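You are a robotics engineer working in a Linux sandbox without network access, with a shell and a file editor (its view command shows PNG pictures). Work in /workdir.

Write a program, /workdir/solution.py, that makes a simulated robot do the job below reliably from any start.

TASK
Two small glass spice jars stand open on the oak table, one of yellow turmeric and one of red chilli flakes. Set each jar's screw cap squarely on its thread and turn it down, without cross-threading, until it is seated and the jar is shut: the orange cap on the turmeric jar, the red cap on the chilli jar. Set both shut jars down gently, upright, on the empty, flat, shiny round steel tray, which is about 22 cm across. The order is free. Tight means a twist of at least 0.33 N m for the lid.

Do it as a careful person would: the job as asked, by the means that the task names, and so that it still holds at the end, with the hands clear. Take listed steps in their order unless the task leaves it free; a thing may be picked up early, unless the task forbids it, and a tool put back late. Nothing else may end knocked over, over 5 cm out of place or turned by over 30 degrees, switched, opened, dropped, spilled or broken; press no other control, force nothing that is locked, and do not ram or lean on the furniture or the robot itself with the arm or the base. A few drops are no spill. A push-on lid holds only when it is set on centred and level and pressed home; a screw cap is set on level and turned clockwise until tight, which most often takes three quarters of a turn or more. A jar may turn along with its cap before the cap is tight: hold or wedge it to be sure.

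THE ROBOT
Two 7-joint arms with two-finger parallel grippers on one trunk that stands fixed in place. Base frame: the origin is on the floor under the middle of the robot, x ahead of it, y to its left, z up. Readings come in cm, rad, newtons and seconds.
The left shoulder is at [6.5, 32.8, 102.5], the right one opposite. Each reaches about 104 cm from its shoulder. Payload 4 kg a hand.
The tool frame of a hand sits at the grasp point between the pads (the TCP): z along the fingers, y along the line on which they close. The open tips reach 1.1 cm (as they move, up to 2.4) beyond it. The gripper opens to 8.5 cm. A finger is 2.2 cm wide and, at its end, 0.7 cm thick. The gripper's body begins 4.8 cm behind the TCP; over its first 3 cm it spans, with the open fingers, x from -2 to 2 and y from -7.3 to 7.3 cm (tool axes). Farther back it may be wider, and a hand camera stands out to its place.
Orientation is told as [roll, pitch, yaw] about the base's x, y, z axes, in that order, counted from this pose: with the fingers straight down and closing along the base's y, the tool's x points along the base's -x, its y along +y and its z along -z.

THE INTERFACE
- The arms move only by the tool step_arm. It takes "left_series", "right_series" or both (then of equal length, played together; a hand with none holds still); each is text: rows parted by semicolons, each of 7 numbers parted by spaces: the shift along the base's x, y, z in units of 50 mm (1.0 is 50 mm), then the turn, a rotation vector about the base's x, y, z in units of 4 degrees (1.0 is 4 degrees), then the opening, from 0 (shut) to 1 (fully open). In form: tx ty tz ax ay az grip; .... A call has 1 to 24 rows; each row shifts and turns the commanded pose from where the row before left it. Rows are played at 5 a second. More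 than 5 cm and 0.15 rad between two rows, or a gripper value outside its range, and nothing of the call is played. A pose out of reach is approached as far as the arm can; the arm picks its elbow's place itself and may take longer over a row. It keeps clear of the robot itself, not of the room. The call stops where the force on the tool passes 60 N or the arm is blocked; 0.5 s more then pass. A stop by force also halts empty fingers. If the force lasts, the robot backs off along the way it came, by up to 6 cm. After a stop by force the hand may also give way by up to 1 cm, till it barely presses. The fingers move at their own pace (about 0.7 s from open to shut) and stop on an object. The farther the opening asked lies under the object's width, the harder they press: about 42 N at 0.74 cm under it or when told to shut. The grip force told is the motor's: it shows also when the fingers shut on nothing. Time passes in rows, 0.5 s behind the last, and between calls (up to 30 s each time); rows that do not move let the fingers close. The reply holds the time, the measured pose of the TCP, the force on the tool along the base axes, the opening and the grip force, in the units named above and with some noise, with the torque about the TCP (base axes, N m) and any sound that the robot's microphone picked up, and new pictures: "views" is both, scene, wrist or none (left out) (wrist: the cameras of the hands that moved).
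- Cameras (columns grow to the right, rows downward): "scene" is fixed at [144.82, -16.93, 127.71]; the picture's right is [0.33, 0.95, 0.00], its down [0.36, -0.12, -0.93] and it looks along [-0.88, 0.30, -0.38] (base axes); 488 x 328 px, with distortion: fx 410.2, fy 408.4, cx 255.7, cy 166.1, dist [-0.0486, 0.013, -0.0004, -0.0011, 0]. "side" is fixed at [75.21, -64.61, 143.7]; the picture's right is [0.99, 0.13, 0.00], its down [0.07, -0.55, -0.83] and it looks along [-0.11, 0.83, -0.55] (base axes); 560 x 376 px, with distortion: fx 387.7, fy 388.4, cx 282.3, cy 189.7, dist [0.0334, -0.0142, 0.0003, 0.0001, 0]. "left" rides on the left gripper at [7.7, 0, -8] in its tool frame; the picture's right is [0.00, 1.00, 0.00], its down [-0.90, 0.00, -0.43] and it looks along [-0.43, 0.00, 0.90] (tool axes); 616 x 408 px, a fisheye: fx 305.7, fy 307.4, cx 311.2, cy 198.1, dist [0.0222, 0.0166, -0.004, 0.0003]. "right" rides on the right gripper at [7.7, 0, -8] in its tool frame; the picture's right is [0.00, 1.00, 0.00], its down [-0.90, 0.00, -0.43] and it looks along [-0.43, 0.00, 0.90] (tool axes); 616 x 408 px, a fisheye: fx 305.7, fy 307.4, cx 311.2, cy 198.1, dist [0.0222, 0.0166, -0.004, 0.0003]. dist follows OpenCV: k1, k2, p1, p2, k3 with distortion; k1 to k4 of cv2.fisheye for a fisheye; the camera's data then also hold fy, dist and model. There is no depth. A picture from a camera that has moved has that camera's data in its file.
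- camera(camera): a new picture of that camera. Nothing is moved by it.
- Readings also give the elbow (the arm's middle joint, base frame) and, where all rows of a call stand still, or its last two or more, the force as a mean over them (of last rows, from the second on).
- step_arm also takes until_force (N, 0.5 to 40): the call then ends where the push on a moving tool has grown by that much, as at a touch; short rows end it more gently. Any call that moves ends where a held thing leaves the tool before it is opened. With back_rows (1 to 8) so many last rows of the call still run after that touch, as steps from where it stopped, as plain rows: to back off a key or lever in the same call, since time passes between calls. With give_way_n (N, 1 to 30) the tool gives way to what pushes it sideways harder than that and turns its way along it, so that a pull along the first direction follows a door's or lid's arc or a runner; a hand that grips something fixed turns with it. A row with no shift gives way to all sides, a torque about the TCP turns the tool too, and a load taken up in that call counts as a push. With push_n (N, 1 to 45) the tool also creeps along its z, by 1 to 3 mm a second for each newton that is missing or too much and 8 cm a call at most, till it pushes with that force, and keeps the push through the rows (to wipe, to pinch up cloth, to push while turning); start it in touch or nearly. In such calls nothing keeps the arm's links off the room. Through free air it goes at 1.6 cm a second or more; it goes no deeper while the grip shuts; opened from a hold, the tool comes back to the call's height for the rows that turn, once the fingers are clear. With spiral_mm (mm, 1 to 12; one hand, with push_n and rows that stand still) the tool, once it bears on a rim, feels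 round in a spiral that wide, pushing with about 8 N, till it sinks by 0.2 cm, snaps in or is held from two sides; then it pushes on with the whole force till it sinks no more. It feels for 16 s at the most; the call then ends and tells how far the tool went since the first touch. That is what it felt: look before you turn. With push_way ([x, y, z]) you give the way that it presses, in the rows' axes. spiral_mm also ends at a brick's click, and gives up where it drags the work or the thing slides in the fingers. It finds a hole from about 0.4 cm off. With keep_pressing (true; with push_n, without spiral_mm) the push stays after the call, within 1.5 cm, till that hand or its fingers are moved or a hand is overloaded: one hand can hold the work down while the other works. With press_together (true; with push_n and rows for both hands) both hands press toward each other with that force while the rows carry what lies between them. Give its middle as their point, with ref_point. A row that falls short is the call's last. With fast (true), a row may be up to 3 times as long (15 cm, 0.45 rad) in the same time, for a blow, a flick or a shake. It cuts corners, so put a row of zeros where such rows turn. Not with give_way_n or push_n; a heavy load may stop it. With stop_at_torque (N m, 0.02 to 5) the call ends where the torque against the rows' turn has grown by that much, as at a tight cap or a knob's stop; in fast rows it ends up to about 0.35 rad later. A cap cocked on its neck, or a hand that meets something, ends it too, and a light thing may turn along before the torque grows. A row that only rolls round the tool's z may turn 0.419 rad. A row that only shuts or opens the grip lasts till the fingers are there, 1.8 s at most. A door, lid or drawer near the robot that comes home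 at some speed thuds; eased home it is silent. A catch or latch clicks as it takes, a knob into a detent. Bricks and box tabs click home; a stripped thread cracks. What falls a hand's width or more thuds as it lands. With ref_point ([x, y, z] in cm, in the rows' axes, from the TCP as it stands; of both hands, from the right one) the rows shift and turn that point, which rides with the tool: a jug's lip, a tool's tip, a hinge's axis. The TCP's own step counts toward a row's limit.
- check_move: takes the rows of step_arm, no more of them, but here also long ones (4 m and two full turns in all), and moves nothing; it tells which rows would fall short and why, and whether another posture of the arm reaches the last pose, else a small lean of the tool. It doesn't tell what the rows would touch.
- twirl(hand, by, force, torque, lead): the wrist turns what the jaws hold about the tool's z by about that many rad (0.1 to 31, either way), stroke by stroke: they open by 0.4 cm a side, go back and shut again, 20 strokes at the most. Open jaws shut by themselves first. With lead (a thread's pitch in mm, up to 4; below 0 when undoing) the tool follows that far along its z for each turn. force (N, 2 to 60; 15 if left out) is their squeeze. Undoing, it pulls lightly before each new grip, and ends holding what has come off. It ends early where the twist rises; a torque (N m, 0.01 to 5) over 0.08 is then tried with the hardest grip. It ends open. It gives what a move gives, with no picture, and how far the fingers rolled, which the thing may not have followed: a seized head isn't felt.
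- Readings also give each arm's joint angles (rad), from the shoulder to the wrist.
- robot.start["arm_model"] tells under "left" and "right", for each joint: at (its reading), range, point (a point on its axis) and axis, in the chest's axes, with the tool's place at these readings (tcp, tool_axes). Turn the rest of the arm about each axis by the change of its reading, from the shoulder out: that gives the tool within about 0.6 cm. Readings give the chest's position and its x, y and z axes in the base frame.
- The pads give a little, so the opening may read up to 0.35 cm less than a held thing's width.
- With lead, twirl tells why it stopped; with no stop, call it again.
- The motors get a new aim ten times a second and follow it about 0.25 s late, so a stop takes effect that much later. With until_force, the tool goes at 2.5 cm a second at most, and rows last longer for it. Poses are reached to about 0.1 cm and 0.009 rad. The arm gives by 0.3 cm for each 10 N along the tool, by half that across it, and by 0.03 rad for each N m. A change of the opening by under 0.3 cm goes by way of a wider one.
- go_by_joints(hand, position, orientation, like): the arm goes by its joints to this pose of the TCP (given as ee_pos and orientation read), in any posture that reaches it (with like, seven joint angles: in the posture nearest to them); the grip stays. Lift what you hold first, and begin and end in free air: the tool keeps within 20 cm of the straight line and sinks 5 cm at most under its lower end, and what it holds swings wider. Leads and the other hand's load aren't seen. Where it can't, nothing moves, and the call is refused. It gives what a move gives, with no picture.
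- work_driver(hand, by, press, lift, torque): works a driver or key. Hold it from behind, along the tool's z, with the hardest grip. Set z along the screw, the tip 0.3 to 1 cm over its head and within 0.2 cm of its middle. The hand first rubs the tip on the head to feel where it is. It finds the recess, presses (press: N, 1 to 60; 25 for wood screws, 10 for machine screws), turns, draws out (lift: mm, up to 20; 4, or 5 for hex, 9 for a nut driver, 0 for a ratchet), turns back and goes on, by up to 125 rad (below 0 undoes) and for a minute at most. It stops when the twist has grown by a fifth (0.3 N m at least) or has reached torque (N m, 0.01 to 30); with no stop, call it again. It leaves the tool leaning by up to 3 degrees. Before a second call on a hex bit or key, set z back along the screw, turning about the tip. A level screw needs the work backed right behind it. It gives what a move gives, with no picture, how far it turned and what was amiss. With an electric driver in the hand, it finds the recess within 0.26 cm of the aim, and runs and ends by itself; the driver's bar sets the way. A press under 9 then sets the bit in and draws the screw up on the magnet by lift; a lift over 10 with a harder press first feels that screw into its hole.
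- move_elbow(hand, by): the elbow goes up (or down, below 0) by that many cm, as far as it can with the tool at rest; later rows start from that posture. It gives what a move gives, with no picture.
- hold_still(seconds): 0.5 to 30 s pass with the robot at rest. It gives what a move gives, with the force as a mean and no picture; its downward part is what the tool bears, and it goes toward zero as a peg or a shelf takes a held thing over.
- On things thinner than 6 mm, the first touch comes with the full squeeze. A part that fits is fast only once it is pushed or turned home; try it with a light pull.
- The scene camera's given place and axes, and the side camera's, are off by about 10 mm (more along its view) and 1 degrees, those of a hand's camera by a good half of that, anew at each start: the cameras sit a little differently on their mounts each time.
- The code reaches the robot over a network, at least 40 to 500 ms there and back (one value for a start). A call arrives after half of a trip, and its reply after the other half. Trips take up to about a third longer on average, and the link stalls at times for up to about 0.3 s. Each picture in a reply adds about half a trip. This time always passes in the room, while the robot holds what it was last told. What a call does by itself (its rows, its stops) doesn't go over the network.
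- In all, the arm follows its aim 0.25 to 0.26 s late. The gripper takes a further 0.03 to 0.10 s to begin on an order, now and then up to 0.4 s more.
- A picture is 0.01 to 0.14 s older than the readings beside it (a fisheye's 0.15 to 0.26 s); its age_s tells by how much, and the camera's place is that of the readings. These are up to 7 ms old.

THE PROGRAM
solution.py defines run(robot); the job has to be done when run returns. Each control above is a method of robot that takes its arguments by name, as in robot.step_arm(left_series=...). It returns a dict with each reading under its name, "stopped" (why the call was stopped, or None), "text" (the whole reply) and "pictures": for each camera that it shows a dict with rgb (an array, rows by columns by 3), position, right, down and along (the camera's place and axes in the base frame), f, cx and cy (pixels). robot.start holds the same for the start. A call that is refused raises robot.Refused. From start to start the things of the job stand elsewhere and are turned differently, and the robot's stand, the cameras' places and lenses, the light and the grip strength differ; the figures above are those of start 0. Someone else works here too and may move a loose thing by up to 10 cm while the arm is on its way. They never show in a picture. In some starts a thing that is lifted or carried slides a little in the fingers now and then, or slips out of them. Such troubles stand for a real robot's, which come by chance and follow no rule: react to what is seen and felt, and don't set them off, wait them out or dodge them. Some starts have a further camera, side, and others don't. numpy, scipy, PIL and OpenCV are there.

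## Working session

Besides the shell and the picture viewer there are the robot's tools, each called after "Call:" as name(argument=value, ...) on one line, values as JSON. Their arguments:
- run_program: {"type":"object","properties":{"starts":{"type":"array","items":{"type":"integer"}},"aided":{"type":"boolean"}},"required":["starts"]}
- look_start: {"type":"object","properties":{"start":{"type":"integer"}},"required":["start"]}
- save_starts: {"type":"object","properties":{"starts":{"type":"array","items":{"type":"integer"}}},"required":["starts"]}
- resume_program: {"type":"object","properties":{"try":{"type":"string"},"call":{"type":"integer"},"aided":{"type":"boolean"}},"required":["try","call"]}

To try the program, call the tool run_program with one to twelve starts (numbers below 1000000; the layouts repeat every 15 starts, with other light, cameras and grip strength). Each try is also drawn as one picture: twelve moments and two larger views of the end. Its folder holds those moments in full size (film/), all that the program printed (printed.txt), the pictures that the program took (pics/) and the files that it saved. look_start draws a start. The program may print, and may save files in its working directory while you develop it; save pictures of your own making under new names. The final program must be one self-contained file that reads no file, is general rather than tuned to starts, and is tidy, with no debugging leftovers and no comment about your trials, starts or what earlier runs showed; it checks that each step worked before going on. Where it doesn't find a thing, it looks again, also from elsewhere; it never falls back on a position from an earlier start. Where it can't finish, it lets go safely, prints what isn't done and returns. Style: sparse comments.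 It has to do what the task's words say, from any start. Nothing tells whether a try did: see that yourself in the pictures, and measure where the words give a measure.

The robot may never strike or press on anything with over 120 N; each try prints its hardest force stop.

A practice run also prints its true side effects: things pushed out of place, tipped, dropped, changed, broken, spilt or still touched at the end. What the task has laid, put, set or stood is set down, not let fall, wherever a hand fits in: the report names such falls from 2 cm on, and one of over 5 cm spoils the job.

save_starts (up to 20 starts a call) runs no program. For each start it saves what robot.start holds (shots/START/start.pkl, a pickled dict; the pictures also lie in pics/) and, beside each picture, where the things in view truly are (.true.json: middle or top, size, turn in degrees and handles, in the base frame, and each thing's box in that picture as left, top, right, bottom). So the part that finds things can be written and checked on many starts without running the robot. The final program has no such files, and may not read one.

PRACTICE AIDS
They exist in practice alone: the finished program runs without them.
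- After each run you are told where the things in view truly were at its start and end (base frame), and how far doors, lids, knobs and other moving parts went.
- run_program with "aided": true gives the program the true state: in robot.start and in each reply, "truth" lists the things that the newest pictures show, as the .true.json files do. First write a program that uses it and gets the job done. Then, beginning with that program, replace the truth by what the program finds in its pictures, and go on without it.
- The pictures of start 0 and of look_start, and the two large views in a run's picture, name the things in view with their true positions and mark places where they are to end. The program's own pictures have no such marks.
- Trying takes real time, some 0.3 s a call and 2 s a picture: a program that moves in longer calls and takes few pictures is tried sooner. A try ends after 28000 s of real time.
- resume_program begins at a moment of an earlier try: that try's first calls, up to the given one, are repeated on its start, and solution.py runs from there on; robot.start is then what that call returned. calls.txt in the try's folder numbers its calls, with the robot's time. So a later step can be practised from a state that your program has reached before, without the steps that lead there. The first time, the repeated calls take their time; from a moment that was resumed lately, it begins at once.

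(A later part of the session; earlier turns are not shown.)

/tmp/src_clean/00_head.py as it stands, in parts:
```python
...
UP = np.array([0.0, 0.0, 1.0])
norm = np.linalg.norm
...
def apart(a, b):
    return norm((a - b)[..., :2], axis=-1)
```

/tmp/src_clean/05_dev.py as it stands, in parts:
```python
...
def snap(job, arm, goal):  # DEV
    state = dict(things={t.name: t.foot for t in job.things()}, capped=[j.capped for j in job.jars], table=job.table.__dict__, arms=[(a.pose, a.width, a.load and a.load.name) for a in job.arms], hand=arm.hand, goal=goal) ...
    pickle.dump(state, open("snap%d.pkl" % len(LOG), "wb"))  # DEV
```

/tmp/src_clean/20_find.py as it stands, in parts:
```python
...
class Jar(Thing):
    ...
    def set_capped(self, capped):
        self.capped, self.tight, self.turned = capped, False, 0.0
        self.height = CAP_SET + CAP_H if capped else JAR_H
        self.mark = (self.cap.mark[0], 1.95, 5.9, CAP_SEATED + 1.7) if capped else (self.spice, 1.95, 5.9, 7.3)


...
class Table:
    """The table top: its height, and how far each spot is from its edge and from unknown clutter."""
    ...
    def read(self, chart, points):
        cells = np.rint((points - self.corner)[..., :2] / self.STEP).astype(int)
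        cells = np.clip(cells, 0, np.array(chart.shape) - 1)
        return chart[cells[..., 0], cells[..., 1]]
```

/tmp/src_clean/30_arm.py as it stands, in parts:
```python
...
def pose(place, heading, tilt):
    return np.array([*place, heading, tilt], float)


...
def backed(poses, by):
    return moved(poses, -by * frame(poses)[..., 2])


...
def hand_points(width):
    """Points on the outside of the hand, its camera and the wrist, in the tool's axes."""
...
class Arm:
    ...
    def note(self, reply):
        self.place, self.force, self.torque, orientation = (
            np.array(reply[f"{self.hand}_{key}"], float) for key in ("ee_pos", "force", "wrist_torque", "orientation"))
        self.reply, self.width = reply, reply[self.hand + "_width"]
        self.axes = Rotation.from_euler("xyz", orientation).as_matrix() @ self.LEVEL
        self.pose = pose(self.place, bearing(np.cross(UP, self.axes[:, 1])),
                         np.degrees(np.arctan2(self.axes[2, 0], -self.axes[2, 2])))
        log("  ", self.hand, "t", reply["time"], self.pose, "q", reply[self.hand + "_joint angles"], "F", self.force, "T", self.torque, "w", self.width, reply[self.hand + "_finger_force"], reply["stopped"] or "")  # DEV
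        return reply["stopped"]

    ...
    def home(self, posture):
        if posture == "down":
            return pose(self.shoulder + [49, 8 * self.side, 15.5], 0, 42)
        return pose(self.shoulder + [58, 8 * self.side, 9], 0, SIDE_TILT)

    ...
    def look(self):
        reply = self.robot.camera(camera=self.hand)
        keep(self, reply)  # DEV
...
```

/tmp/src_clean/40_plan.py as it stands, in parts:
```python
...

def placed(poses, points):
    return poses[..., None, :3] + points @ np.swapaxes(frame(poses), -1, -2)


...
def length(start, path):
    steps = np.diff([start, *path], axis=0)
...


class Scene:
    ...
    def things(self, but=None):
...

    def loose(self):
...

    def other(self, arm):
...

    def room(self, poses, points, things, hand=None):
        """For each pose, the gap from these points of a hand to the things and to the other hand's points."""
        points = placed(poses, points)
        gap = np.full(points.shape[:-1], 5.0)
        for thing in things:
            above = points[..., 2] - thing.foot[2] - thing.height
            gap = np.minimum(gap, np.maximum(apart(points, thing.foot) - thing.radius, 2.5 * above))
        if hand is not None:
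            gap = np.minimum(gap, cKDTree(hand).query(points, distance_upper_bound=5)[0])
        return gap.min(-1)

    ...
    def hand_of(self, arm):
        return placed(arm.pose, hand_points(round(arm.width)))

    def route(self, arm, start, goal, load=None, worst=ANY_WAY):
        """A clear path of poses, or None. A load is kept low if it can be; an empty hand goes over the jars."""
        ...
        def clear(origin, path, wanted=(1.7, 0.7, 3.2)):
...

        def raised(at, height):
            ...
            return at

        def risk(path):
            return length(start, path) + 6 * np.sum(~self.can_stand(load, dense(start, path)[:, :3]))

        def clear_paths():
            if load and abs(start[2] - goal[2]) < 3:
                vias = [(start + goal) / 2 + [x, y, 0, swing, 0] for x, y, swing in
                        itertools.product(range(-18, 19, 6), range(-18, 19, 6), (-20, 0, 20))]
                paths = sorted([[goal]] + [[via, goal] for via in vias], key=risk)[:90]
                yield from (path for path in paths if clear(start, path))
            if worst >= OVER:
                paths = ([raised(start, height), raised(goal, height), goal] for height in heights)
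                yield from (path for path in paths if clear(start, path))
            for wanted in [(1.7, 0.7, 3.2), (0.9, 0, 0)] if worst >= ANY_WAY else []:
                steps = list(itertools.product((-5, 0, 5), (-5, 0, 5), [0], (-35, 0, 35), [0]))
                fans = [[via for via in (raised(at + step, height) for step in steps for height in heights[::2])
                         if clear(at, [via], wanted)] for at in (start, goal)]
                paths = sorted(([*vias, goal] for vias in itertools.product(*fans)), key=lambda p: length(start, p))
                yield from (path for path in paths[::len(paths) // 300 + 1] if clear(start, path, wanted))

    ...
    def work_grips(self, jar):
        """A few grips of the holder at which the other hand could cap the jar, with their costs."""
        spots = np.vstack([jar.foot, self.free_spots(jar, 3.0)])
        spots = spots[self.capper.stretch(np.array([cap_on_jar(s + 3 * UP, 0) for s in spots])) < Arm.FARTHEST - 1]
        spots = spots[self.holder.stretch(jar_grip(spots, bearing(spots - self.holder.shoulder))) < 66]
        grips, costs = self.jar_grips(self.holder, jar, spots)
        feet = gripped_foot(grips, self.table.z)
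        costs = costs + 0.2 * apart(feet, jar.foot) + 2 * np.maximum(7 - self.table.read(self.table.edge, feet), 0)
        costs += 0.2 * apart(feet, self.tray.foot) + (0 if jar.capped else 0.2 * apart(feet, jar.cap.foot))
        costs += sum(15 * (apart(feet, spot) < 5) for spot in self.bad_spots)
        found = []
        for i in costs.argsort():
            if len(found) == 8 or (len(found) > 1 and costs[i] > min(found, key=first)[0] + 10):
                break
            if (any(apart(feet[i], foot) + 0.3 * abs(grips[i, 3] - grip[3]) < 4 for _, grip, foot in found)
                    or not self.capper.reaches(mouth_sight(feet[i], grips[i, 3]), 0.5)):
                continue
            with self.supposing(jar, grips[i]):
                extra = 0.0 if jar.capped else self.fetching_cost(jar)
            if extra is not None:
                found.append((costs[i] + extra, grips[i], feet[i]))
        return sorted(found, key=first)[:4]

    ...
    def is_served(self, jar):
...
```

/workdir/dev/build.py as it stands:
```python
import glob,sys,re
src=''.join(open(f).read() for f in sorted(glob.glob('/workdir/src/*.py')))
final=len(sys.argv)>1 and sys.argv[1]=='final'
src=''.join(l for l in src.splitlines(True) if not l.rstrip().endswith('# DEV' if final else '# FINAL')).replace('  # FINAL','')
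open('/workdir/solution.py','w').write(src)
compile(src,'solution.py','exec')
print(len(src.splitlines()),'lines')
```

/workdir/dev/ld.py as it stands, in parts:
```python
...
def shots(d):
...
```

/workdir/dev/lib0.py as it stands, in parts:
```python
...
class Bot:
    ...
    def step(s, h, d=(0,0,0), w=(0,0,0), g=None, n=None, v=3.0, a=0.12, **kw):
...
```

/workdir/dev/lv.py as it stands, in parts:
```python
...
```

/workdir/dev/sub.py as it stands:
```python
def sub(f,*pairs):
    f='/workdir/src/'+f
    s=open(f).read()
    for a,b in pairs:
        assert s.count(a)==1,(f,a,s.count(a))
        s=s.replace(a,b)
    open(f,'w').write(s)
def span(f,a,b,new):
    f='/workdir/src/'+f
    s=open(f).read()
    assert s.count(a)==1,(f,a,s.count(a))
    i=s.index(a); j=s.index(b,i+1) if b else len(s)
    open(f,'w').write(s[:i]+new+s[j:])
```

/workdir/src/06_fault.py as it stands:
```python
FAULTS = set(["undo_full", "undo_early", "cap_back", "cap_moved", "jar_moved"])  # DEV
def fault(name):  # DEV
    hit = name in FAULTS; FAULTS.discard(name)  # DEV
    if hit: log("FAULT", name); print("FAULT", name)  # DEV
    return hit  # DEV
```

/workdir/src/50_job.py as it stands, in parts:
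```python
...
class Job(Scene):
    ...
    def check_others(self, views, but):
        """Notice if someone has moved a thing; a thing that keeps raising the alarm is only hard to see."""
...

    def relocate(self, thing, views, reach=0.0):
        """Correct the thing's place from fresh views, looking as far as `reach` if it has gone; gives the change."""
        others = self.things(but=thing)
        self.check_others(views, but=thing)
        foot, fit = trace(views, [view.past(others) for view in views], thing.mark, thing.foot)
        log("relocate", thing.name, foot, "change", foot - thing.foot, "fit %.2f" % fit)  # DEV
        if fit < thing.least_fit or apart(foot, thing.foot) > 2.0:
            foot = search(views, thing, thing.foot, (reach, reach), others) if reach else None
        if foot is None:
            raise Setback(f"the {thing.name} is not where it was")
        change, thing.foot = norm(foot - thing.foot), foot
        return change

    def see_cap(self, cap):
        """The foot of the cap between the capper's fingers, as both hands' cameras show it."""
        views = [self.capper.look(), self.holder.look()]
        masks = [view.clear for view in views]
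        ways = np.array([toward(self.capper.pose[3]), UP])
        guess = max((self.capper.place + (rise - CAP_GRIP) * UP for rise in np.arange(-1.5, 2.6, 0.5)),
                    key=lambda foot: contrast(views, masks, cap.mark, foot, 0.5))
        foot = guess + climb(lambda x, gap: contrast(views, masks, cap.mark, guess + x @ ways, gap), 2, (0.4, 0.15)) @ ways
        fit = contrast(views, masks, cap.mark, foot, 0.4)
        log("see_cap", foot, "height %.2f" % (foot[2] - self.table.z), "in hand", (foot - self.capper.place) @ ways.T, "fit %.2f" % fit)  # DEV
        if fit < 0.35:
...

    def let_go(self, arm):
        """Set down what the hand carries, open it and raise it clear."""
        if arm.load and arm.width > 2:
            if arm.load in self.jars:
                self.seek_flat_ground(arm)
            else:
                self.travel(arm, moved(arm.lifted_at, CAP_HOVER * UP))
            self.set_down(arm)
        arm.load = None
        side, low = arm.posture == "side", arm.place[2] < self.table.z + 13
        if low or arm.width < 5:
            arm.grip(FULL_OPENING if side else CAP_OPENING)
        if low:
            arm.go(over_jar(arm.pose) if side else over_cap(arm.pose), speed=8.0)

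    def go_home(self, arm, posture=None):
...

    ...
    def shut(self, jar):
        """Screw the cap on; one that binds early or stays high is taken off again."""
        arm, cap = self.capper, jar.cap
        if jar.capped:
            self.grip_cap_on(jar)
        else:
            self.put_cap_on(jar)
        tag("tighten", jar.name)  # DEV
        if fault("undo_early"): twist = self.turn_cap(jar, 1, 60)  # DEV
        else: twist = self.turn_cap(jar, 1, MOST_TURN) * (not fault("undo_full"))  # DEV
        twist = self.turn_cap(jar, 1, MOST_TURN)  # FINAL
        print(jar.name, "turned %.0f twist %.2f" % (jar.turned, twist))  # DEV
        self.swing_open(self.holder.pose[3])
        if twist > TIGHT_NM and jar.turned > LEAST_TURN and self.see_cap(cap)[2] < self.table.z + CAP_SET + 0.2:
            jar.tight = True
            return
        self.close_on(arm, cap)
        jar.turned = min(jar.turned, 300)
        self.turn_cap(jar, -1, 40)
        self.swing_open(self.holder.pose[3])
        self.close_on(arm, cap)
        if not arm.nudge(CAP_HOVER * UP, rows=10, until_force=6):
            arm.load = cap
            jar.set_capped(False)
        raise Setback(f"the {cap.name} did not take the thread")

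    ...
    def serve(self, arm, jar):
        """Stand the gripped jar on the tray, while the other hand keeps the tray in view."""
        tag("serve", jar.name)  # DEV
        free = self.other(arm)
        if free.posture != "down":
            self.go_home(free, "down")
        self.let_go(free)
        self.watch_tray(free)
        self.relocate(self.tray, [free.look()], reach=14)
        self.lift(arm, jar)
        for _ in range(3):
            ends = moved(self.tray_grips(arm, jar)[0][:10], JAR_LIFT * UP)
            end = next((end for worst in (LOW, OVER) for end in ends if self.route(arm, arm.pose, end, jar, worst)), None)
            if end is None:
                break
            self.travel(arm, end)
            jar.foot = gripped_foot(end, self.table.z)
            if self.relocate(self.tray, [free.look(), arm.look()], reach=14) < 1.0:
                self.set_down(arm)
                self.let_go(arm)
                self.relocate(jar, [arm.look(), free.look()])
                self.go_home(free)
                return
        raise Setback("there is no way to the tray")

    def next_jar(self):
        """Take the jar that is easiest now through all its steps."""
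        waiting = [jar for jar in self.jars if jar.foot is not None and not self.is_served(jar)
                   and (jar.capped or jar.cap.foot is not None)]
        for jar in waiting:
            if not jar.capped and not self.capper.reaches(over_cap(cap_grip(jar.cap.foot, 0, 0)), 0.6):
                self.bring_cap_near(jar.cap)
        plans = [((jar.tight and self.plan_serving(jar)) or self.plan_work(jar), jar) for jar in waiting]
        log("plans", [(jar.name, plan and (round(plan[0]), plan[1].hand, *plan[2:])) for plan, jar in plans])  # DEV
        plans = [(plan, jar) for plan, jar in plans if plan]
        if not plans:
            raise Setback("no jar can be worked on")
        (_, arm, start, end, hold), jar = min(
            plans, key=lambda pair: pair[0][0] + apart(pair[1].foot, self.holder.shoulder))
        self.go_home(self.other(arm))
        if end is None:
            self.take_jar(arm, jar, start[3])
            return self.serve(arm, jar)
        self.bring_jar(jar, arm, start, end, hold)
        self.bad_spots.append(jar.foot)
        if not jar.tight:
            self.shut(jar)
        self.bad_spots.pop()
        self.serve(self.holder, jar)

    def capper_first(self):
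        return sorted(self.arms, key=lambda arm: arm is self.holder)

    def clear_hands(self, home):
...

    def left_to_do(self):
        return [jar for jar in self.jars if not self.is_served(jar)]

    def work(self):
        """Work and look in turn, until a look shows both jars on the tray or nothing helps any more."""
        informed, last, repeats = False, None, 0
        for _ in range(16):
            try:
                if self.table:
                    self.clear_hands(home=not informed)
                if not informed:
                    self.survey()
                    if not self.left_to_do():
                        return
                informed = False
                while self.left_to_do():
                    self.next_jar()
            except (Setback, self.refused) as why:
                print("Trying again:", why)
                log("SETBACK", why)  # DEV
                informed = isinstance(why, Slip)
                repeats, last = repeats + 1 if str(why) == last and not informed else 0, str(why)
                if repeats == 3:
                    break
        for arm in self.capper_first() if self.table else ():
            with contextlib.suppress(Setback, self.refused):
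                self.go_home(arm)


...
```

```bash
cd /workdir && python3 dev/lv.py 018_start35 | cut -c1-190 | grep -v "found\|shot" | tail -62; ls runs/018_start35 runs/018_start33
```

```text
2 == survey cpu 0
23 calibrated 85.05856693131022 {'left': ([ 0.35, -0.27, -0.54, 0. , 0.01, 0.01]), 'right': ([-0.47, 0.4 , 1.18, -0.01, 0. , -0. ])}
45 plans [('turmeric jar', (51, 'left', ([75.24, 42.45, 90.06, 7.42, 70. ]), ([63.52, 37.95, 90.06, 4.51, 70. ]), ([63.64, 37.66, 90.06, 41.08, 70. ]))), ('chilli jar', (26, 'right', ([73.63
46 == take_jar chilli jar cpu 12
47 FAULT jar_moved
52 relocate chilli jar [68.5 3.82 85.06] change [ 0.45 -1.55 0. ] fit 0.00
53 SETBACK the chilli jar is not where it was
55 == survey cpu 12
102 plans [('turmeric jar', (51, 'left', ([75.24, 42.43, 90.06, 7.41, 70. ]), ([63.52, 37.95, 90.06, 4.51, 70. ]), ([63.64, 37.66, 90.06, 41.08, 70. ]))), ('chilli jar', (26, 'right', ([73.6
103 == take_jar chilli jar cpu 19
108 relocate chilli jar [73.83 11.05 85.06] change [-0.21 -0.32 0. ] fit 0.54
111 relocate chilli jar [73.9 11.06 85.06] change [0.07 0.01 0. ] fit 0.52
114 == carry chilli jar cpu 19
121 touched at -0.06
124 == find_mouth chilli jar cpu 19
127 mouth [62.37 20.34 85.06] change [0.25 0.35 0. ] fit 0.48
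128 == take_cap red cap cpu 19
129 FAULT cap_moved
130 SETBACK the red cap cannot be gripped
136 == survey cpu 19
183 plans [('turmeric jar', (56, 'left', ([75.24, 42.45, 90.06, 7.42, 70. ]), ([63.52, 39.93, 90.06, 6.45, 70. ]), ([63.6 , 39.72, 90.06, 31.85, 70. ]))), ('chilli jar', (23, 'right', ([61.9
184 == take_jar chilli jar cpu 25
189 relocate chilli jar [62.2 19.93 85.06] change [-0.12 -0.26 0. ] fit 0.55
192 relocate chilli jar [62.25 19.93 85.06] change [0.06 0. 0. ] fit 0.52
195 == carry chilli jar cpu 25
202 touched at 0.11
205 == find_mouth chilli jar cpu 25
208 mouth [64.2 32.19 85.06] change [0.2 0.29 0. ] fit 0.49
209 == take_cap red cap cpu 26
212 relocate red cap [68.05 11.09 85.06] change [ 0.01 -0.06 0. ] fit 0.91
215 == put_cap_on red cap cpu 26
221 see_cap [64.32 31.93 96.41] height 11.36 in hand [ 0.03 -2.55] fit 0.69
222 FAULT cap_back
223 SETBACK the red cap has slid in the fingers
226 touched at 0.00
231 plans [('turmeric jar', (160, 'left', ([ 75.25, 42.62, 90.06, -12.58, 70. ]), ([ 61.54, 16.14, 90.06, -17.16, 70. ]), ([61.71, 15.6 , 90.06, 51.6 , 70. ]))), ('chilli jar', (27, 'right',
236 == take_jar chilli jar cpu 40
240 relocate chilli jar [64.01 31.77 85.06] change [-0.27 -0.29 0. ] fit 0.56
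243 relocate chilli jar [64.02 31.78 85.06] change [0.01 0.01 0. ] fit 0.53
246 == carry chilli jar cpu 40
253 touched at -0.08
256 == find_mouth chilli jar cpu 40
259 mouth [68.22 36.4 85.06] change [0.26 0.36 0. ] fit 0.49
260 == take_cap red cap cpu 40
263 relocate red cap [68.09 11.08 85.06] change [0.15 0.03 0. ] fit 0.91
266 == put_cap_on red cap cpu 40
272 see_cap [68.22 36.14 96.44] height 11.38 in hand [-0.16 -2.64] fit 0.66
275 cap height 0.96
277 cap height after spiral -0.18
280 see_cap [68.14 36.13 93.88] height 8.82 in hand [-0.13 -2.54] fit 0.64
281 == tighten chilli jar cpu 41
282 FAULT undo_early
347 SETBACK the red cap did not take the thread
351 touched at -0.27
358 SETBACK the left hand has no clear way
359 SETBACK the left hand has no clear way
360 SETBACK the left hand has no clear way
361 SETBACK the left hand has no clear way
364 
runs/018_start33:
calls.txt
film
film.png
log.txt
pics
printed.txt
shots.pkl
snap711.pkl
snap712.pkl
snap713.pkl
snap714.pkl
snap715.pkl
solution.py

runs/018_start35:
calls.txt
film
film.png
log.txt
pics
printed.txt
shots.pkl
snap358.pkl
snap359.pkl
snap360.pkl
snap361.pkl
snap362.pkl
solution.py
```

```bash
cd /workdir && python3 dev/lv.py 018_start35 -a | cut -c1-190 | tail -32; cat dev/fake.py | head -60
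```

```text
333 turned -24 twist 0.00
334  left t 383.6 [68.12 36.15 96.13 83.17 0.11] F [0.8 0.2 2.5] T [ 0.06 -0.02 0. ] w 3.89 26.8 
335  right t 383.6 [67.55 35.49 90. 48.17 70.07] F [-1.2 -0.7 -0.1] T [-0.01 0.01 0. ] w 4.15 26.5 
336 turned -34 twist 0.00
337  left t 385.1 [68.1 36.12 95.94 83.17 0.11] F [ 0.6 0.7 -0.7] T [-0.04 0.02 0.04] w 4.89 0.0 
338  left t 386.8 [68.07 36.18 95.99 12.81 0.29] F [-0.3 -0.1 -0.7] T [ 0. 0. -0.01] w 4.89 0.1 
339  left t 388.5 [68.11 36.16 96.05 13.27 0.4 ] F [ 1. -1.1 2.6] T [-0.01 0.01 0.01] w 3.9 26.6 
340  left t 389.6 [68.13 36.18 96.04 24.67 0.23] F [ 0.6 -0.9 3. ] T [-0.03 0.02 0. ] w 3.9 27.0 
341  right t 389.6 [67.54 35.48 90. 48.23 70.02] F [-0.9 0. 0.1] T [-0.06 -0.02 0. ] w 4.15 26.1 
342 turned -46 twist 0.00
343  left t 391.2 [68.13 36.16 95.98 24.67 0. ] F [0.1 0.6 0. ] T [ 0.01 -0.01 0.01] w 4.92 0.0 
344  left t 392.9 [68.18 36.21 95.97 48.51 0. ] F [-0.4 -0.1 0.3] T [-0.01 0.02 -0.01] w 4.92 0.1 
345  left t 394.4 [68.18 36.21 95.99 48.51 0. ] F [0.8 0.2 0.2] T [ 0.01 0.03 -0.04] w 3.88 26.3 
346  left t 397.2 [68.26 36.16 98.49 48.39 -0. ] F [ 0.3 0. -0.5] T [-0.05 -0.01 0. ] w 3.88 26.6 
347 SETBACK the red cap did not take the thread
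348  left t 402.9 [ 65.46 11.87 99.66 -34.7 0.29] F [-0.5 -0.6 -0.1] T [ 0.02 -0.01 -0.05] w 3.88 26.6 
349  left t 404.6 [ 68.22 11. 90.13 -34.7 0.17] F [-0.5 -0.6 -0.9] T [ 0.03 -0.04 -0.01] w 3.88 26.4 
350  left t 408.2 [ 68.31 11.11 87.29 -34.7 0.17] F [-0.5 -0.3 1.6] T [ 0.02 -0.02 -0.02] w 3.88 26.8 stopped in row 14 (left hand): the force on the tool changed by as much as was asked; th
351 touched at -0.27
352  left t 409.7 [ 68.31 11.11 87.28 -34.7 0.17] F [-0.1 -0.2 -0.3] T [-0.01 -0.02 0.02] w 5.98 0.0 
353  left t 411.4 [ 68.37 11.01 93.35 -34.7 0.17] F [0.3 0.4 0.6] T [ 0. 0.03 -0.03] w 5.98 0.0 
354  right t 413.2 [67.56 35.48 89.97 48.22 70.02] F [-0.1 0.4 -0.2] T [-0.03 0.02 -0.05] w 8.55 0.1 
355  right t 415.5 [ 66.2 34.11 101.07 48.22 70.02] F [ 0.8 -0.3 0.2] T [-0.02 0. 0.01] w 8.55 0.1 
356  left t 416.9 [ 68.37 11.02 93.33 -34.7 0.17] F [ 0.4 -0.1 -0.7] T [0.02 0.01 0.03] w 5.98 0.1 
357  left t 418.6 [ 68.3 11.08 99.25 -34.7 0.17] F [ 0.4 0. -0.1] T [ 0.01 -0.03 -0.01] w 5.98 0.0 
358 SETBACK the left hand has no clear way
359 SETBACK the left hand has no clear way
360 SETBACK the left hand has no clear way
361 SETBACK the left hand has no clear way
362  right t 451.2 [ 63.36 35.16 106.15 32.96 69.79] F [ 0.5 0.3 -0.6] T [0. 0.01 0. ] w 8.55 0.1 
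363  right t 455.1 [ 63.62 20.34 103.62 31.5 71.17] F [-0.6 6.1 2.2] T [-0.32 0.18 -0.4 ] w 8.46 0.1 stopped in row 10 (right hand): the arm was blocked (hand on the other arm); the commande
364 
# planner check without the robot, on the saved survey views
exec(open('/workdir/solution.py').read())
import sys
cal=pickle.load(open('/workdir/dev/cal011.pkl','rb'))
class R: Refused=RuntimeError
def make(s):
    r=R(); r.start=pickle.load(open(f'/workdir/shots/{s}/start.pkl','rb'))
    job=Job(r); d=f'runs/011_start{s}'
    S=pickle.load(open(d+'/shots.pkl','rb')); mounts,z=cal[d]
    views=[View(x['cam'],x['pic'],*x['pose'],8.5,mounts[x['cam']],None) for x in S]
    for arm in job.arms:
        own=[v for v in views if v.hand==arm.hand]; g=balance(own,z)
        for v in own: v.gain=g
        arm.pose=arm.home('down'); arm.place=arm.pose[:3]
    centre=np.array([80,0,z])
    for thing in job.jars+[j.cap for j in job.jars]+[job.tray]:
        thing.foot=search(views,thing,centre,(36,66),job.things(thing))
    job.table=Table(views,centre,(36,66),job.things())
    job.capper,job.holder=job.arms
    return job
if __name__=='__main__':
  for s in map(int,sys.argv[1:]):
    t0=time.time(); job=make(s); print(s,[(t.name,t.foot[:2]) for t in job.things()],'%.1f'%(time.time()-t0))
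    for jar in job.jars:
        t0=time.time(); p=job.plan_work(jar)
        print('   ',jar.name,p and (round(p[0],1),p[1].hand,*p[2:]),job.capper.reaches(over_cap(cap_grip(jar.cap.foot,0,0)),0.6),'%.1f'%(time.time()-t0))
```

```bash
cd /workdir && cat > /tmp/e4.py <<'EOF'
exec(open('dev/sub.py').read())
sub('40_plan.py', ("""            gap = np.minimum(gap, cKDTree(hand).query(points, distance_upper_bound=5)[0])
""","""            gap = np.minimum(gap, hand.query(points, distance_upper_bound=6)[0] - 0.8)
"""),
("""        \"\"\"For each pose, the gap from these points of a hand to the things and to the other hand's points.\"\"\"
""","""        \"\"\"For each pose, the gap from these points of a hand to the things and to the other hand.\"\"\"
"""),
("""        return placed(arm.pose, hand_points(round(arm.width)))
""","""        forearm = np.linspace(backed(arm.pose, Arm.HAND)[:3], arm.elbow, 16)[:, None] + BALL
        return cKDTree(np.vstack([placed(arm.pose, hand_points(round(arm.width))), *forearm]))
"""),
("""        def risk(path):
""","""        def fan(at, wanted):
            top, lean = (28, 0) if load else (42, max(45 - at[4], 0))
            steps = np.random.default_rng(0).uniform([-9, -9, 14, -45, 0], [9, 9, top, 45, lean], (120, 5))
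            vias = (raised(at + step * [1, 1, 0, 1, 1], step[2]) for step in steps)
            return [via for via in vias if clear(at, [via], wanted)]

        def risk(path):
"""),
("""                steps = list(itertools.product((-5, 0, 5), (-5, 0, 5), [0], (-35, 0, 35), [0]))
                fans = [[via for via in (raised(at + step, height) for step in steps for height in heights[::2])
                         if clear(at, [via], wanted)] for at in (start, goal)]
                paths = sorted(([*vias, goal] for vias in itertools.product(*fans)), key=lambda p: length(start, p))
""","""                pairs = itertools.product(fan(start, wanted), fan(goal, wanted))
                paths = sorted(([*vias, goal] for vias in pairs), key=lambda path: length(start, path))
"""),
("""        costs += sum(15 * (apart(feet, spot) < 5) for spot in self.bad_spots)
""","""        costs += 15 * np.maximum(sum(apart(feet, spot) < 5 for spot in self.bad_spots) - 1, 0)
"""),
("""def placed(poses, points):""","""def ball(radius):
    ways = np.array([way for way in itertools.product((-1, 0, 1), repeat=3) if any(way)])
    return radius * ways / norm(ways, axis=1)[:, None]


def placed(poses, points):"""),
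("+ BALL","+ ball(5.0)"))
sub('30_arm.py', ("""        self.place, self.force, self.torque, orientation = (
            np.array(reply[f"{self.hand}_{key}"], float) for key in ("ee_pos", "force", "wrist_torque", "orientation"))
""","""        keys = "ee_pos", "elbow", "force", "wrist_torque", "orientation"
        self.place, self.elbow, self.force, self.torque, orientation = (
            np.array(reply[f"{self.hand}_{key}"], float) for key in keys)
"""))
sub('50_job.py', ("""    def let_go(self, arm):
        \"\"\"Set down what the hand carries, open it and raise it clear.\"\"\"
        if arm.load and arm.width > 2:
""","""    def put_back(self, arm):
        if arm.load and arm.width > 2:
"""),
("""        arm.load = None
        side, low =""","""        arm.load = None

    def let_go(self, arm):
        \"\"\"Set down what the hand carries, open it and raise it clear.\"\"\"
        self.put_back(arm)
        side, low ="""))
span('50_job.py', "    def capper_first(self):", "    def left_to_do(self):", '''    def clear_hands(self):
        """The capper leaves first if it can, over the holder's arm while that is still low."""
        for arm in self.arms:
            self.put_back(arm)
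        with contextlib.suppress(Setback):
            self.go_home(self.capper)
        self.go_home(self.holder)
        self.go_home(self.capper)

''')
sub('50_job.py', ("""                if self.table:
                    self.clear_hands(home=not informed)
""","""                if self.holder:
                    self.clear_hands()
"""),
("""        for arm in self.capper_first() if self.table else ():
            with contextlib.suppress(Setback, self.refused):
                self.go_home(arm)
""","""        for arm in (self.capper, self.holder) if self.holder else ():
            with contextlib.suppress(Setback, self.refused):
                self.go_home(arm)
"""),
("""        self.go_home(self.other(arm))
        if end is None:""","""        self.go_home(self.other(arm))
        if end is None:"""))
sub('05_dev.py', ("arms=[(a.pose, a.width, a.load and a.load.name) for a in job.arms]","arms=[(a.pose, a.width, a.load and a.load.name) for a in job.arms], elbows=[a.elbow for a in job.arms]"))
EOF
python3 /tmp/e4.py && python3 dev/build.py && cat > dev/snap.py <<'EOF'
exec(open('/workdir/dev/ld.py').read())
class R: Refused=RuntimeError
def load(f):
    st=pickle.load(open(f,'rb')); r=R(); r.start=pickle.load(open('/workdir/shots/0/start.pkl','rb'))
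    job=Job(r); job.table=Table.__new__(Table); job.table.__dict__=st['table']
    for j,c in zip(job.jars,st['capped']): j.set_capped(c)
    for t in job.loose(): t.foot=st['things'].get(t.name)
    for i,(a,(p,w,l)) in enumerate(zip(job.arms,st['arms'])):
        a.pose,a.place,a.width=p,p[:3],w; a.load=next((t for t in job.loose() if t.name==l),None)
        a.elbow=st['elbows'][i] if 'elbows' in st else (a.shoulder+backed(p,31)[:3])/2+20*UP
    job.capper,job.holder=job.arms
    return job,job.arms[st['hand']=='right'],st['goal']
if __name__=='__main__':
    for f in sys.argv[1:]:
        job,arm,goal=load(f); t0=time.time(); p=job.route(arm,arm.pose,goal,arm.load); print(f,arm.hand,arm.pose,job.other(arm).pose,'\n   ',p,'%.1f'%(time.time()-t0))
        if not arm.load:
            o=job.other(arm); t0=time.time(); print('    other',job.route(o,o.pose,o.home('side' if o.pose[4]>50 else 'down')),'%.1f'%(time.time()-t0))
EOF
python3 dev/snap.py runs/018_start35/snap358.pkl runs/018_start33/snap711.pkl $(ls runs/01[2-6]*/snap*.pkl 2>/dev/null | head -5)
```

```text
1381 lines
runs/018_start35/snap358.pkl left [ 68.3   11.08  99.25 -34.7    0.17] [ 66.2   34.11 101.07  48.22  70.02] 
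    [array([ 71.46,  12.13, 109.9 , -23.55,  26.71]), array([ 62.36,  40.9 , 124.13,  -3.63,  44.27]), array([ 54.67,  41.39, 117.97,   0.  ,  42.  ])] 1.3
    other [array([ 56.44,  35.92, 101.71,   3.66,  70.02]), array([ 62.09, -40.33, 126.66,  -6.48,  70.  ]), array([ 64.2 , -41.51, 111.47,   0.  ,  70.  ])] 5.2
runs/018_start33/snap711.pkl left [ 62.83   6.13  99.41 -25.99   0.  ] [ 64.37  32.06 100.93  48.23  69.9 ] 
    [array([ 57.11,  15.99, 122.23, -47.63,   6.85]), array([ 56.44,  36.08, 121.6 ,  -1.  ,  44.97]), array([ 55.03,  41.53, 117.98,   0.  ,  42.  ])] 1.1
    other None 13.5
```

Call:
run_program(starts=[33,35,37,43,41,36], aided=true)

```text
start 33: the program ran to its end; ended at 1030 s after 570 calls; force stops 0; side effects: none; picture: runs/019_start33/film.png
truly, at the start (base frame, cm): turmeric jar middle [79.6, 25.7, 90.0], turned 112.0 degrees; chilli jar middle [81.3, 2.9, 90.0], turned 70.0 degrees; masala box lid middle [62.2, -15.4, 85.6], turned 171.0 degrees; lid middle [63.0, 20.0, 85.9], turned -90.0 degrees; lid middle [63.0, 6.0, 85.9], turned -90.0 degrees
truly, at the end (base frame, cm): turmeric jar middle [60.2, -10.7, 90.2], turned 96.0 degrees; chilli jar middle [65.2, -20.4, 90.2], turned -3.0 degrees; masala box lid middle [62.2, -15.4, 85.6], turned 171.0 degrees; lid middle [65.2, -20.4, 94.7], turned 131.0 degrees; lid middle [60.2, -10.7, 94.7], turned -16.0 degrees
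FAULT jar_moved
Trying again: the chilli jar is not where it was
Trying again: the chilli jar touched something on its way
FAULT cap_moved
Trying again: the red cap cannot be gripped
FAULT cap_back
Trying again: the red cap has slid in the fingers
FAULT undo_early
chilli jar turned 71 twist 0.05
Trying again: the red cap did not take the thread
FAULT undo_full
chilli jar turned 261 twist 0.00
Trying again: the red cap did not take the thread
Trying again: the chilli jar touched something on its way
chilli jar turned 262 twist 0.48
turmeric jar turned 265 twist 0.52

start 35: the program ran to its end; ended at 1132 s after 566 calls; force stops 0; side effects: none; picture: runs/019_start35/film.png
truly, at the start (base frame, cm): turmeric jar middle [75.7, 42.3, 90.0], turned 2.0 degrees; chilli jar middle [74.0, 11.2, 90.0], turned -102.0 degrees; masala box lid middle [69.8, -7.5, 85.6], turned 111.0 degrees; lid middle [68.0, 11.0, 85.9], turned -90.0 degrees
truly, at the end (base frame, cm): turmeric jar middle [65.3, -10.0, 90.2], turned -40.0 degrees; chilli jar middle [72.7, -12.1, 90.2], turned -156.0 degrees; masala box lid middle [69.8, -7.5, 85.6], turned 111.0 degrees; lid middle [65.3, -10.0, 94.7], turned 7.0 degrees; lid middle [72.7, -12.1, 94.7], turned 172.0 degrees
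FAULT jar_moved
Trying again: the chilli jar is not where it was
FAULT cap_moved
Trying again: the red cap cannot be gripped
FAULT cap_back
Trying again: the red cap has slid in the fingers
FAULT undo_early
chilli jar turned 70 twist 0.05
Trying again: the red cap did not take the thread
FAULT undo_full
chilli jar turned 262 twist 0.00
Trying again: the red cap did not take the thread
chilli jar turned 261 twist 0.46
turmeric jar turned 265 twist 0.46

start 37: the program ran to its end; ended at 1073 s after 507 calls; force stops 0; side effects: none; picture: runs/019_start37/film.png
truly, at the start (base frame, cm): turmeric jar middle [62.0, 23.9, 90.0], turned 30.0 degrees; chilli jar middle [77.9, 23.4, 90.0], turned -58.0 degrees; masala box lid middle [66.3, -31.3, 85.6], turned 77.0 degrees; lid middle [68.0, 1.0, 85.9], turned -90.0 degrees; lid middle [68.0, 15.0, 85.9], turned -90.0 degrees
truly, at the end (base frame, cm): turmeric jar middle [69.6, -36.2, 90.2], turned -27.0 degrees; chilli jar middle [63.8, -31.3, 90.2], turned -103.0 degrees; masala box lid middle [66.3, -31.3, 85.6], turned 77.0 degrees; lid middle [63.8, -31.3, 94.7], turned 108.0 degrees; lid middle [69.6, -36.2, 94.7], turned 158.0 degrees
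FAULT cap_moved
FAULT jar_moved
Trying again: the turmeric jar is not where it was
FAULT cap_back
Trying again: the orange cap has slid in the fingers
FAULT undo_early
turmeric jar turned 70 twist 0.04
Trying again: the orange cap did not take the thread
FAULT undo_full
turmeric jar turned 263 twist 0.00
Trying again: the orange cap did not take the thread
turmeric jar turned 264 twist 0.45
chilli jar turned 272 twist 0.49

start 43: the program ran to its end; ended at 930 s after 539 calls; force stops 0; side effects: none; picture: runs/019_start43/film.png
truly, at the start (base frame, cm): turmeric jar middle [87.0, 27.4, 90.0], turned 138.0 degrees; chilli jar middle [87.7, 7.6, 90.0], turned -60.0 degrees; masala box lid middle [77.4, -10.4, 85.6], turned -97.0 degrees; lid middle [73.0, 20.0, 85.9], turned -90.0 degrees; lid middle [73.0, 6.0, 85.9], turned -90.0 degrees
truly, at the end (base frame, cm): turmeric jar middle [80.4, -15.2, 90.2], turned 45.0 degrees; chilli jar middle [75.1, -5.8, 90.2], turned -66.0 degrees; masala box lid middle [77.4, -10.4, 85.6], turned -97.0 degrees; lid middle [80.4, -15.2, 94.7], turned -148.0 degrees
FAULT cap_moved
FAULT jar_moved
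Trying again: the turmeric jar is not where it was
FAULT cap_back
Trying again: the orange cap has slid in the fingers
FAULT undo_early
turmeric jar turned 70 twist 0.06
Trying again: the orange cap did not take the thread
FAULT undo_full
turmeric jar turned 266 twist 0.00
Trying again: the orange cap did not take the thread
turmeric jar turned 266 twist 0.49
chilli jar turned 262 twist 0.49

start 41: the program ran to its end; ended at 1044 s after 540 calls; force stops 0; side effects: none; picture: runs/019_start41/film.png
truly, at the start (base frame, cm): turmeric jar middle [79.1, 26.4, 90.0], turned -134.0 degrees; chilli jar middle [67.3, 24.1, 90.0], turned 41.0 degrees; masala box lid middle [74.8, -18.9, 85.6], turned -107.0 degrees; lid middle [63.0, 1.0, 85.9], turned -90.0 degrees; lid middle [63.0, 15.0, 85.9], turned -90.0 degrees
truly, at the end (base frame, cm): turmeric jar middle [72.6, -14.6, 90.2], turned -157.0 degrees; chilli jar middle [77.6, -23.8, 90.2], turned 6.0 degrees; masala box lid middle [74.8, -18.9, 85.6], turned -107.0 degrees; lid middle [77.6, -23.8, 94.7], turned 155.0 degrees; lid middle [72.6, -14.6, 94.7], turned 42.0 degrees; wooden tikki presser middle [88.0, -38.5, 90.8], turned -90.0 degrees
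FAULT jar_moved
Trying again: the chilli jar is not where it was
FAULT cap_moved
Trying again: the red cap cannot be gripped
FAULT cap_back
Trying again: the red cap has slid in the fingers
FAULT undo_early
chilli jar turned 70 twist 0.07
Trying again: the red cap did not take the thread
FAULT undo_full
chilli jar turned 264 twist 0.00
Trying again: the red cap did not take the thread
chilli jar turned 261 twist 0.46
turmeric jar turned 264 twist 0.50

start 36: the program ran to its end; ended at 924 s after 493 calls; force stops 0; side effects: none; picture: runs/019_start36/film.png
truly, at the start (base frame, cm): turmeric jar middle [58.8, 31.6, 90.0], turned 1.0 degrees; chilli jar middle [74.5, 15.2, 90.0], turned 14.0 degrees; masala box lid middle [63.7, -12.8, 85.6], turned -54.0 degrees; lid middle [63.0, 11.0, 85.9], turned -90.0 degrees; lid middle [63.0, 25.0, 85.9], turned -90.0 degrees
truly, at the end (base frame, cm): turmeric jar middle [67.0, -17.6, 90.2], turned -35.0 degrees; chilli jar middle [61.5, -8.1, 90.2], turned -19.0 degrees; masala box lid middle [63.7, -12.8, 85.6], turned -54.0 degrees; lid middle [67.0, -17.6, 94.7], turned 104.0 degrees; lid middle [61.5, -8.1, 94.7], turned 72.0 degrees
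FAULT jar_moved
Trying again: the turmeric jar is not where it was
FAULT cap_moved
FAULT cap_back
Trying again: the orange cap has slid in the fingers
FAULT undo_early
turmeric jar turned 70 twist 0.06
Trying again: the orange cap did not take the thread
FAULT undo_full
turmeric jar turned 266 twist 0.00
Trying again: the orange cap did not take the thread
turmeric jar turned 265 twist 0.49
chilli jar turned 262 twist 0.48
```

```bash
cd /workdir && mv src/06_fault.py dev/06_fault.py.off && python3 - <<'EOF'
L=open('src/50_job.py').read().split('\n')
L=[l for l in L if 'fault(' not in l]
s='\n'.join(L).replace("MOST_TURN)  # FINAL","MOST_TURN)")
open('src/50_job.py','w').write(s)
EOF
grep -n "FINAL\|fault" src/*.py; python3 dev/lv.py 015_start28 | cut -c1-150 | grep -n "tray\|==" | head -40; diff <(cut -c1-300 runs/015_start28/calls.txt | head -3) <(cut -c1-300 runs/017_start28/calls.txt | head -3); for d in runs/01[1-9]*; do python3 - "$d" <<'EOF'
import sys,pickle,os
d=sys.argv[1]
try: S=pickle.load(open(d+'/shots.pkl','rb'))
except Exception: sys.exit()
p=None
for i,s in enumerate(S):
    for t in s.get('truth',[]) if isinstance(s,dict) else []:
        if isinstance(t,tuple) and t[0]=='masala box lid':
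            if p and abs(p[0]-t[1][0])+abs(p[1]-t[1][1])>1.5: print(d,i,s.get('tag'),p,t[1])
            p=t[1]
EOF
done
```

```text
src/40_plan.py:169:            steps = np.random.default_rng(0).uniform([-9, -9, 14, -45, 0], [9, 9, top, 45, lean], (120, 5))
src/40_plan.py:258:        return min(plans, key=first, default=None)
src/40_plan.py:282:        return min(plans, key=first, default=None)
src/50_job.py:442:    job.work()  # FINAL
1:2 == survey cpu 0
2:5  shot 0 l (chilli, [87.7, 7.6, 90.0], -60.0, 0) (lid, [73.0, 20.0, 85.9], -90.0, 0) (lid, [73.0, 6.0, 85.9], -90.0, 0) (tray, [77.4, -10.4, 85.6], -
8:43 found tray [ 77.48 -10.26 85.11]
9:44 == take_cap orange cap cpu 8
11:50 == bring_cap_near orange cap cpu 8
13:58 == take_cap red cap cpu 8
16:64 == bring_cap_near red cap cpu 8
19:73 == take_jar turmeric jar cpu 10
20:77  shot 10 l (lid, [68.1, 9.8, 85.9], -90.0, 0) (tray, [84.6, -6.9, 85.6], -97.0, 0)
23:84 == carry turmeric jar cpu 10
25:93 == take_jar turmeric jar cpu 10
29:105 == find_mouth turmeric jar cpu 10
32:110 == take_cap orange cap cpu 10
34:116 == put_cap_on orange cap cpu 10
40:128 == tighten turmeric jar cpu 10
42:215 == serve turmeric jar cpu 10
44:220 relocate tray [77.13 -9.2 85.11] change [-0.34 1.05 0. ] fit 0.04
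46:226 relocate tray [84.86 -7.02 85.11] change [ 0. -0.02 0. ] fit 0.64
51:236 == take_jar chilli jar cpu 12
54:246 == carry chilli jar cpu 12
56:253 == find_mouth chilli jar cpu 12
59:258 == take_cap red cap cpu 12
61:265 == put_cap_on red cap cpu 12
66:276 == tighten chilli jar cpu 12
68:360 == serve chilli jar cpu 12
69:365 relocate tray [84.91 -7.04 85.11] change [ 0.05 -0.01 0. ] fit 0.68
71:370 relocate tray [84.78 -6.88 85.11] change [-0.14 0.15 0. ] fit 0.53
75:380 == survey cpu 13
78:411 found tray [84.81 -6.68 85.11]
1c1
< 1 6.4 s go_by_joints
---
> 1 6.5 s go_by_joints
runs/012_start3 43 serve turmeric jar [62.2, -15.4, 85.6] [63.0, -31.1, 85.6]
runs/015_start28 10 take_jar turmeric jar [77.4, -10.4, 85.6] [84.6, -6.9, 85.6]
```

```bash
cd /workdir && cat > /tmp/mv.py <<'EOF'
import sys,pickle,glob,numpy as np
for d in sorted(glob.glob('runs/01[2-9]*')):
    try: S=pickle.load(open(d+'/shots.pkl','rb'))
    except Exception: continue
    seen={}
    for i,s in enumerate(S):
        if not isinstance(s,dict): continue
        for t in s.get('truth',[]):
            if 'jar' in t[0]:
                p=seen.get(t[0]); 
                if p and np.hypot(p[0]-t[1][0],p[1]-t[1][1])>1.5 and t[0] not in s['tag'] and t[0] not in S[max(i-1,0)]['tag'] and s['tag']!='survey': print(d,i,s['tag'],t[0],p,t[1])
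                seen[t[0]]=t[1]
    lids=sorted({tuple(t[1]) for s in S[:9] if isinstance(s,dict) for t in s.get('truth',[]) if t[0]=='lid'})
    jars=sorted({(t[0][:3],*np.round(t[1][:2])) for s in S[:9] if isinstance(s,dict) for t in s.get('truth',[]) if t[0]!='lid'})
    if len(lids)!=2 or len(jars)!=3 or any(l[0]%1 for l in lids): print(d,lids,jars)
EOF
python3 /tmp/mv.py | cut -c1-220
```

```text
runs/012_start3 43 serve turmeric jar chilli jar [67.2, -17.8, 90.2] [68.4, -31.2, 90.2]
```

```bash
cd /workdir && cat > /tmp/e5.py <<'EOF'
exec(open('dev/sub.py').read())
sub('50_job.py', ("""        others = self.things(but=thing)
        self.check_others(views, but=thing)
""","""        others = self.things(but=thing)
"""),
("""        change, thing.foot = norm(foot - thing.foot), foot
        return change
""","""        change, thing.foot = norm(foot - thing.foot), foot
        self.check_others(views, but=thing)
        return change

    def follow_tray(self, views):
        \"\"\"Tells whether the tray has stayed; if not, finds it and what stands on it again.\"\"\"
        served = [jar for jar in self.jars if self.is_served(jar) and jar is not self.holder.load]
        if self.relocate(self.tray, views, reach=14) < 1.5:
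            return True
        for jar in served:
            self.relocate(jar, views, reach=14)
        return False
"""),
("""        self.relocate(self.tray, [free.look()], reach=14)
""","""        self.follow_tray([free.look()], jar)
"""),
("""            if self.relocate(self.tray, [free.look(), arm.look()], reach=14) < 1.0:
""","""            if self.follow_tray([free.look(), arm.look()], jar):
"""),
("def follow_tray(self, views):","def follow_tray(self, views, carried):"),
("jar is not self.holder.load]","jar is not carried]"))
EOF
python3 /tmp/e5.py && python3 dev/build.py && grep -n "def serve" -A28 src/50_job.py
```

```text
1381 lines
359:    def serve(self, arm, jar):
360-        """Stand the gripped jar on the tray, while the other hand keeps the tray in view."""
361-        tag("serve", jar.name)  # DEV
362-        free = self.other(arm)
363-        if free.posture != "down":
364-            self.go_home(free, "down")
365-        self.let_go(free)
366-        self.watch_tray(free)
367-        self.follow_tray([free.look()], jar)
368-        self.lift(arm, jar)
369-        for _ in range(3):
370-            ends = moved(self.tray_grips(arm, jar)[0][:10], JAR_LIFT * UP)
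371-            end = next((end for worst in (LOW, OVER) for end in ends if self.route(arm, arm.pose, end, jar, worst)), None)
372-            if end is None:
373-                break
374-            self.travel(arm, end)
375-            jar.foot = gripped_foot(end, self.table.z)
376-            if self.follow_tray([free.look(), arm.look()], jar):
377-                self.set_down(arm)
378-                self.let_go(arm)
379-                self.relocate(jar, [arm.look(), free.look()])
380-                self.go_home(free)
381-                return
382-        raise Setback("there is no way to the tray")
383-
384-    def next_jar(self):
385-        """Take the jar that is easiest now through all its steps."""
386-        waiting = [jar for jar in self.jars if jar.foot is not None and not self.is_served(jar)
387-                   and (jar.capped or jar.cap.foot is not None)]
```

```bash
cd /workdir && python3 dev/build.py final && awk 'length>118{print FILENAME": "FNR": "length}' solution.py; python3 -m pyflakes solution.py 2>&1 | head; grep -n "log(\|tag(\|print(\|pickle\|open(\|truth\|DEV" solution.py; sed -n 55,68p solution.py
```

```text
1336 lines
solution.py: 742: 119
solution.py: 776: 121
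solution.py: 996: 123
solution.py: 1201: 119
solution.py: 1258: 122
python3.13: No module named pyflakes
187:        grey = np.log(sample(self.rgb.astype(np.float32).mean(2), uv) + 8)
1206:                self.swing_open(middle + 35 * way)
1219:    def swing_open(self, heading):
1231:        self.swing_open(self.holder.pose[3])
1238:        self.swing_open(self.holder.pose[3])
1322:                print("Trying again:", why)
1336:        print(f"Not done: the {jar.name} is not", "on the tray" if jar.tight else "shut and on the tray")

def bearing(vector):
    return np.degrees(np.arctan2(vector[..., 1], vector[..., 0]))


def apart(a, b):
    return norm((a - b)[..., :2], axis=-1)
# ---------------------------------------------------------------- pictures

def fisheye(points, lens):
    """Pixels of points that are given in the camera's own axes."""
    fx, fy, cx, cy, k = lens
    x, y, z = np.moveaxis(points, -1, 0)
    r = np.hypot(x, y)
```

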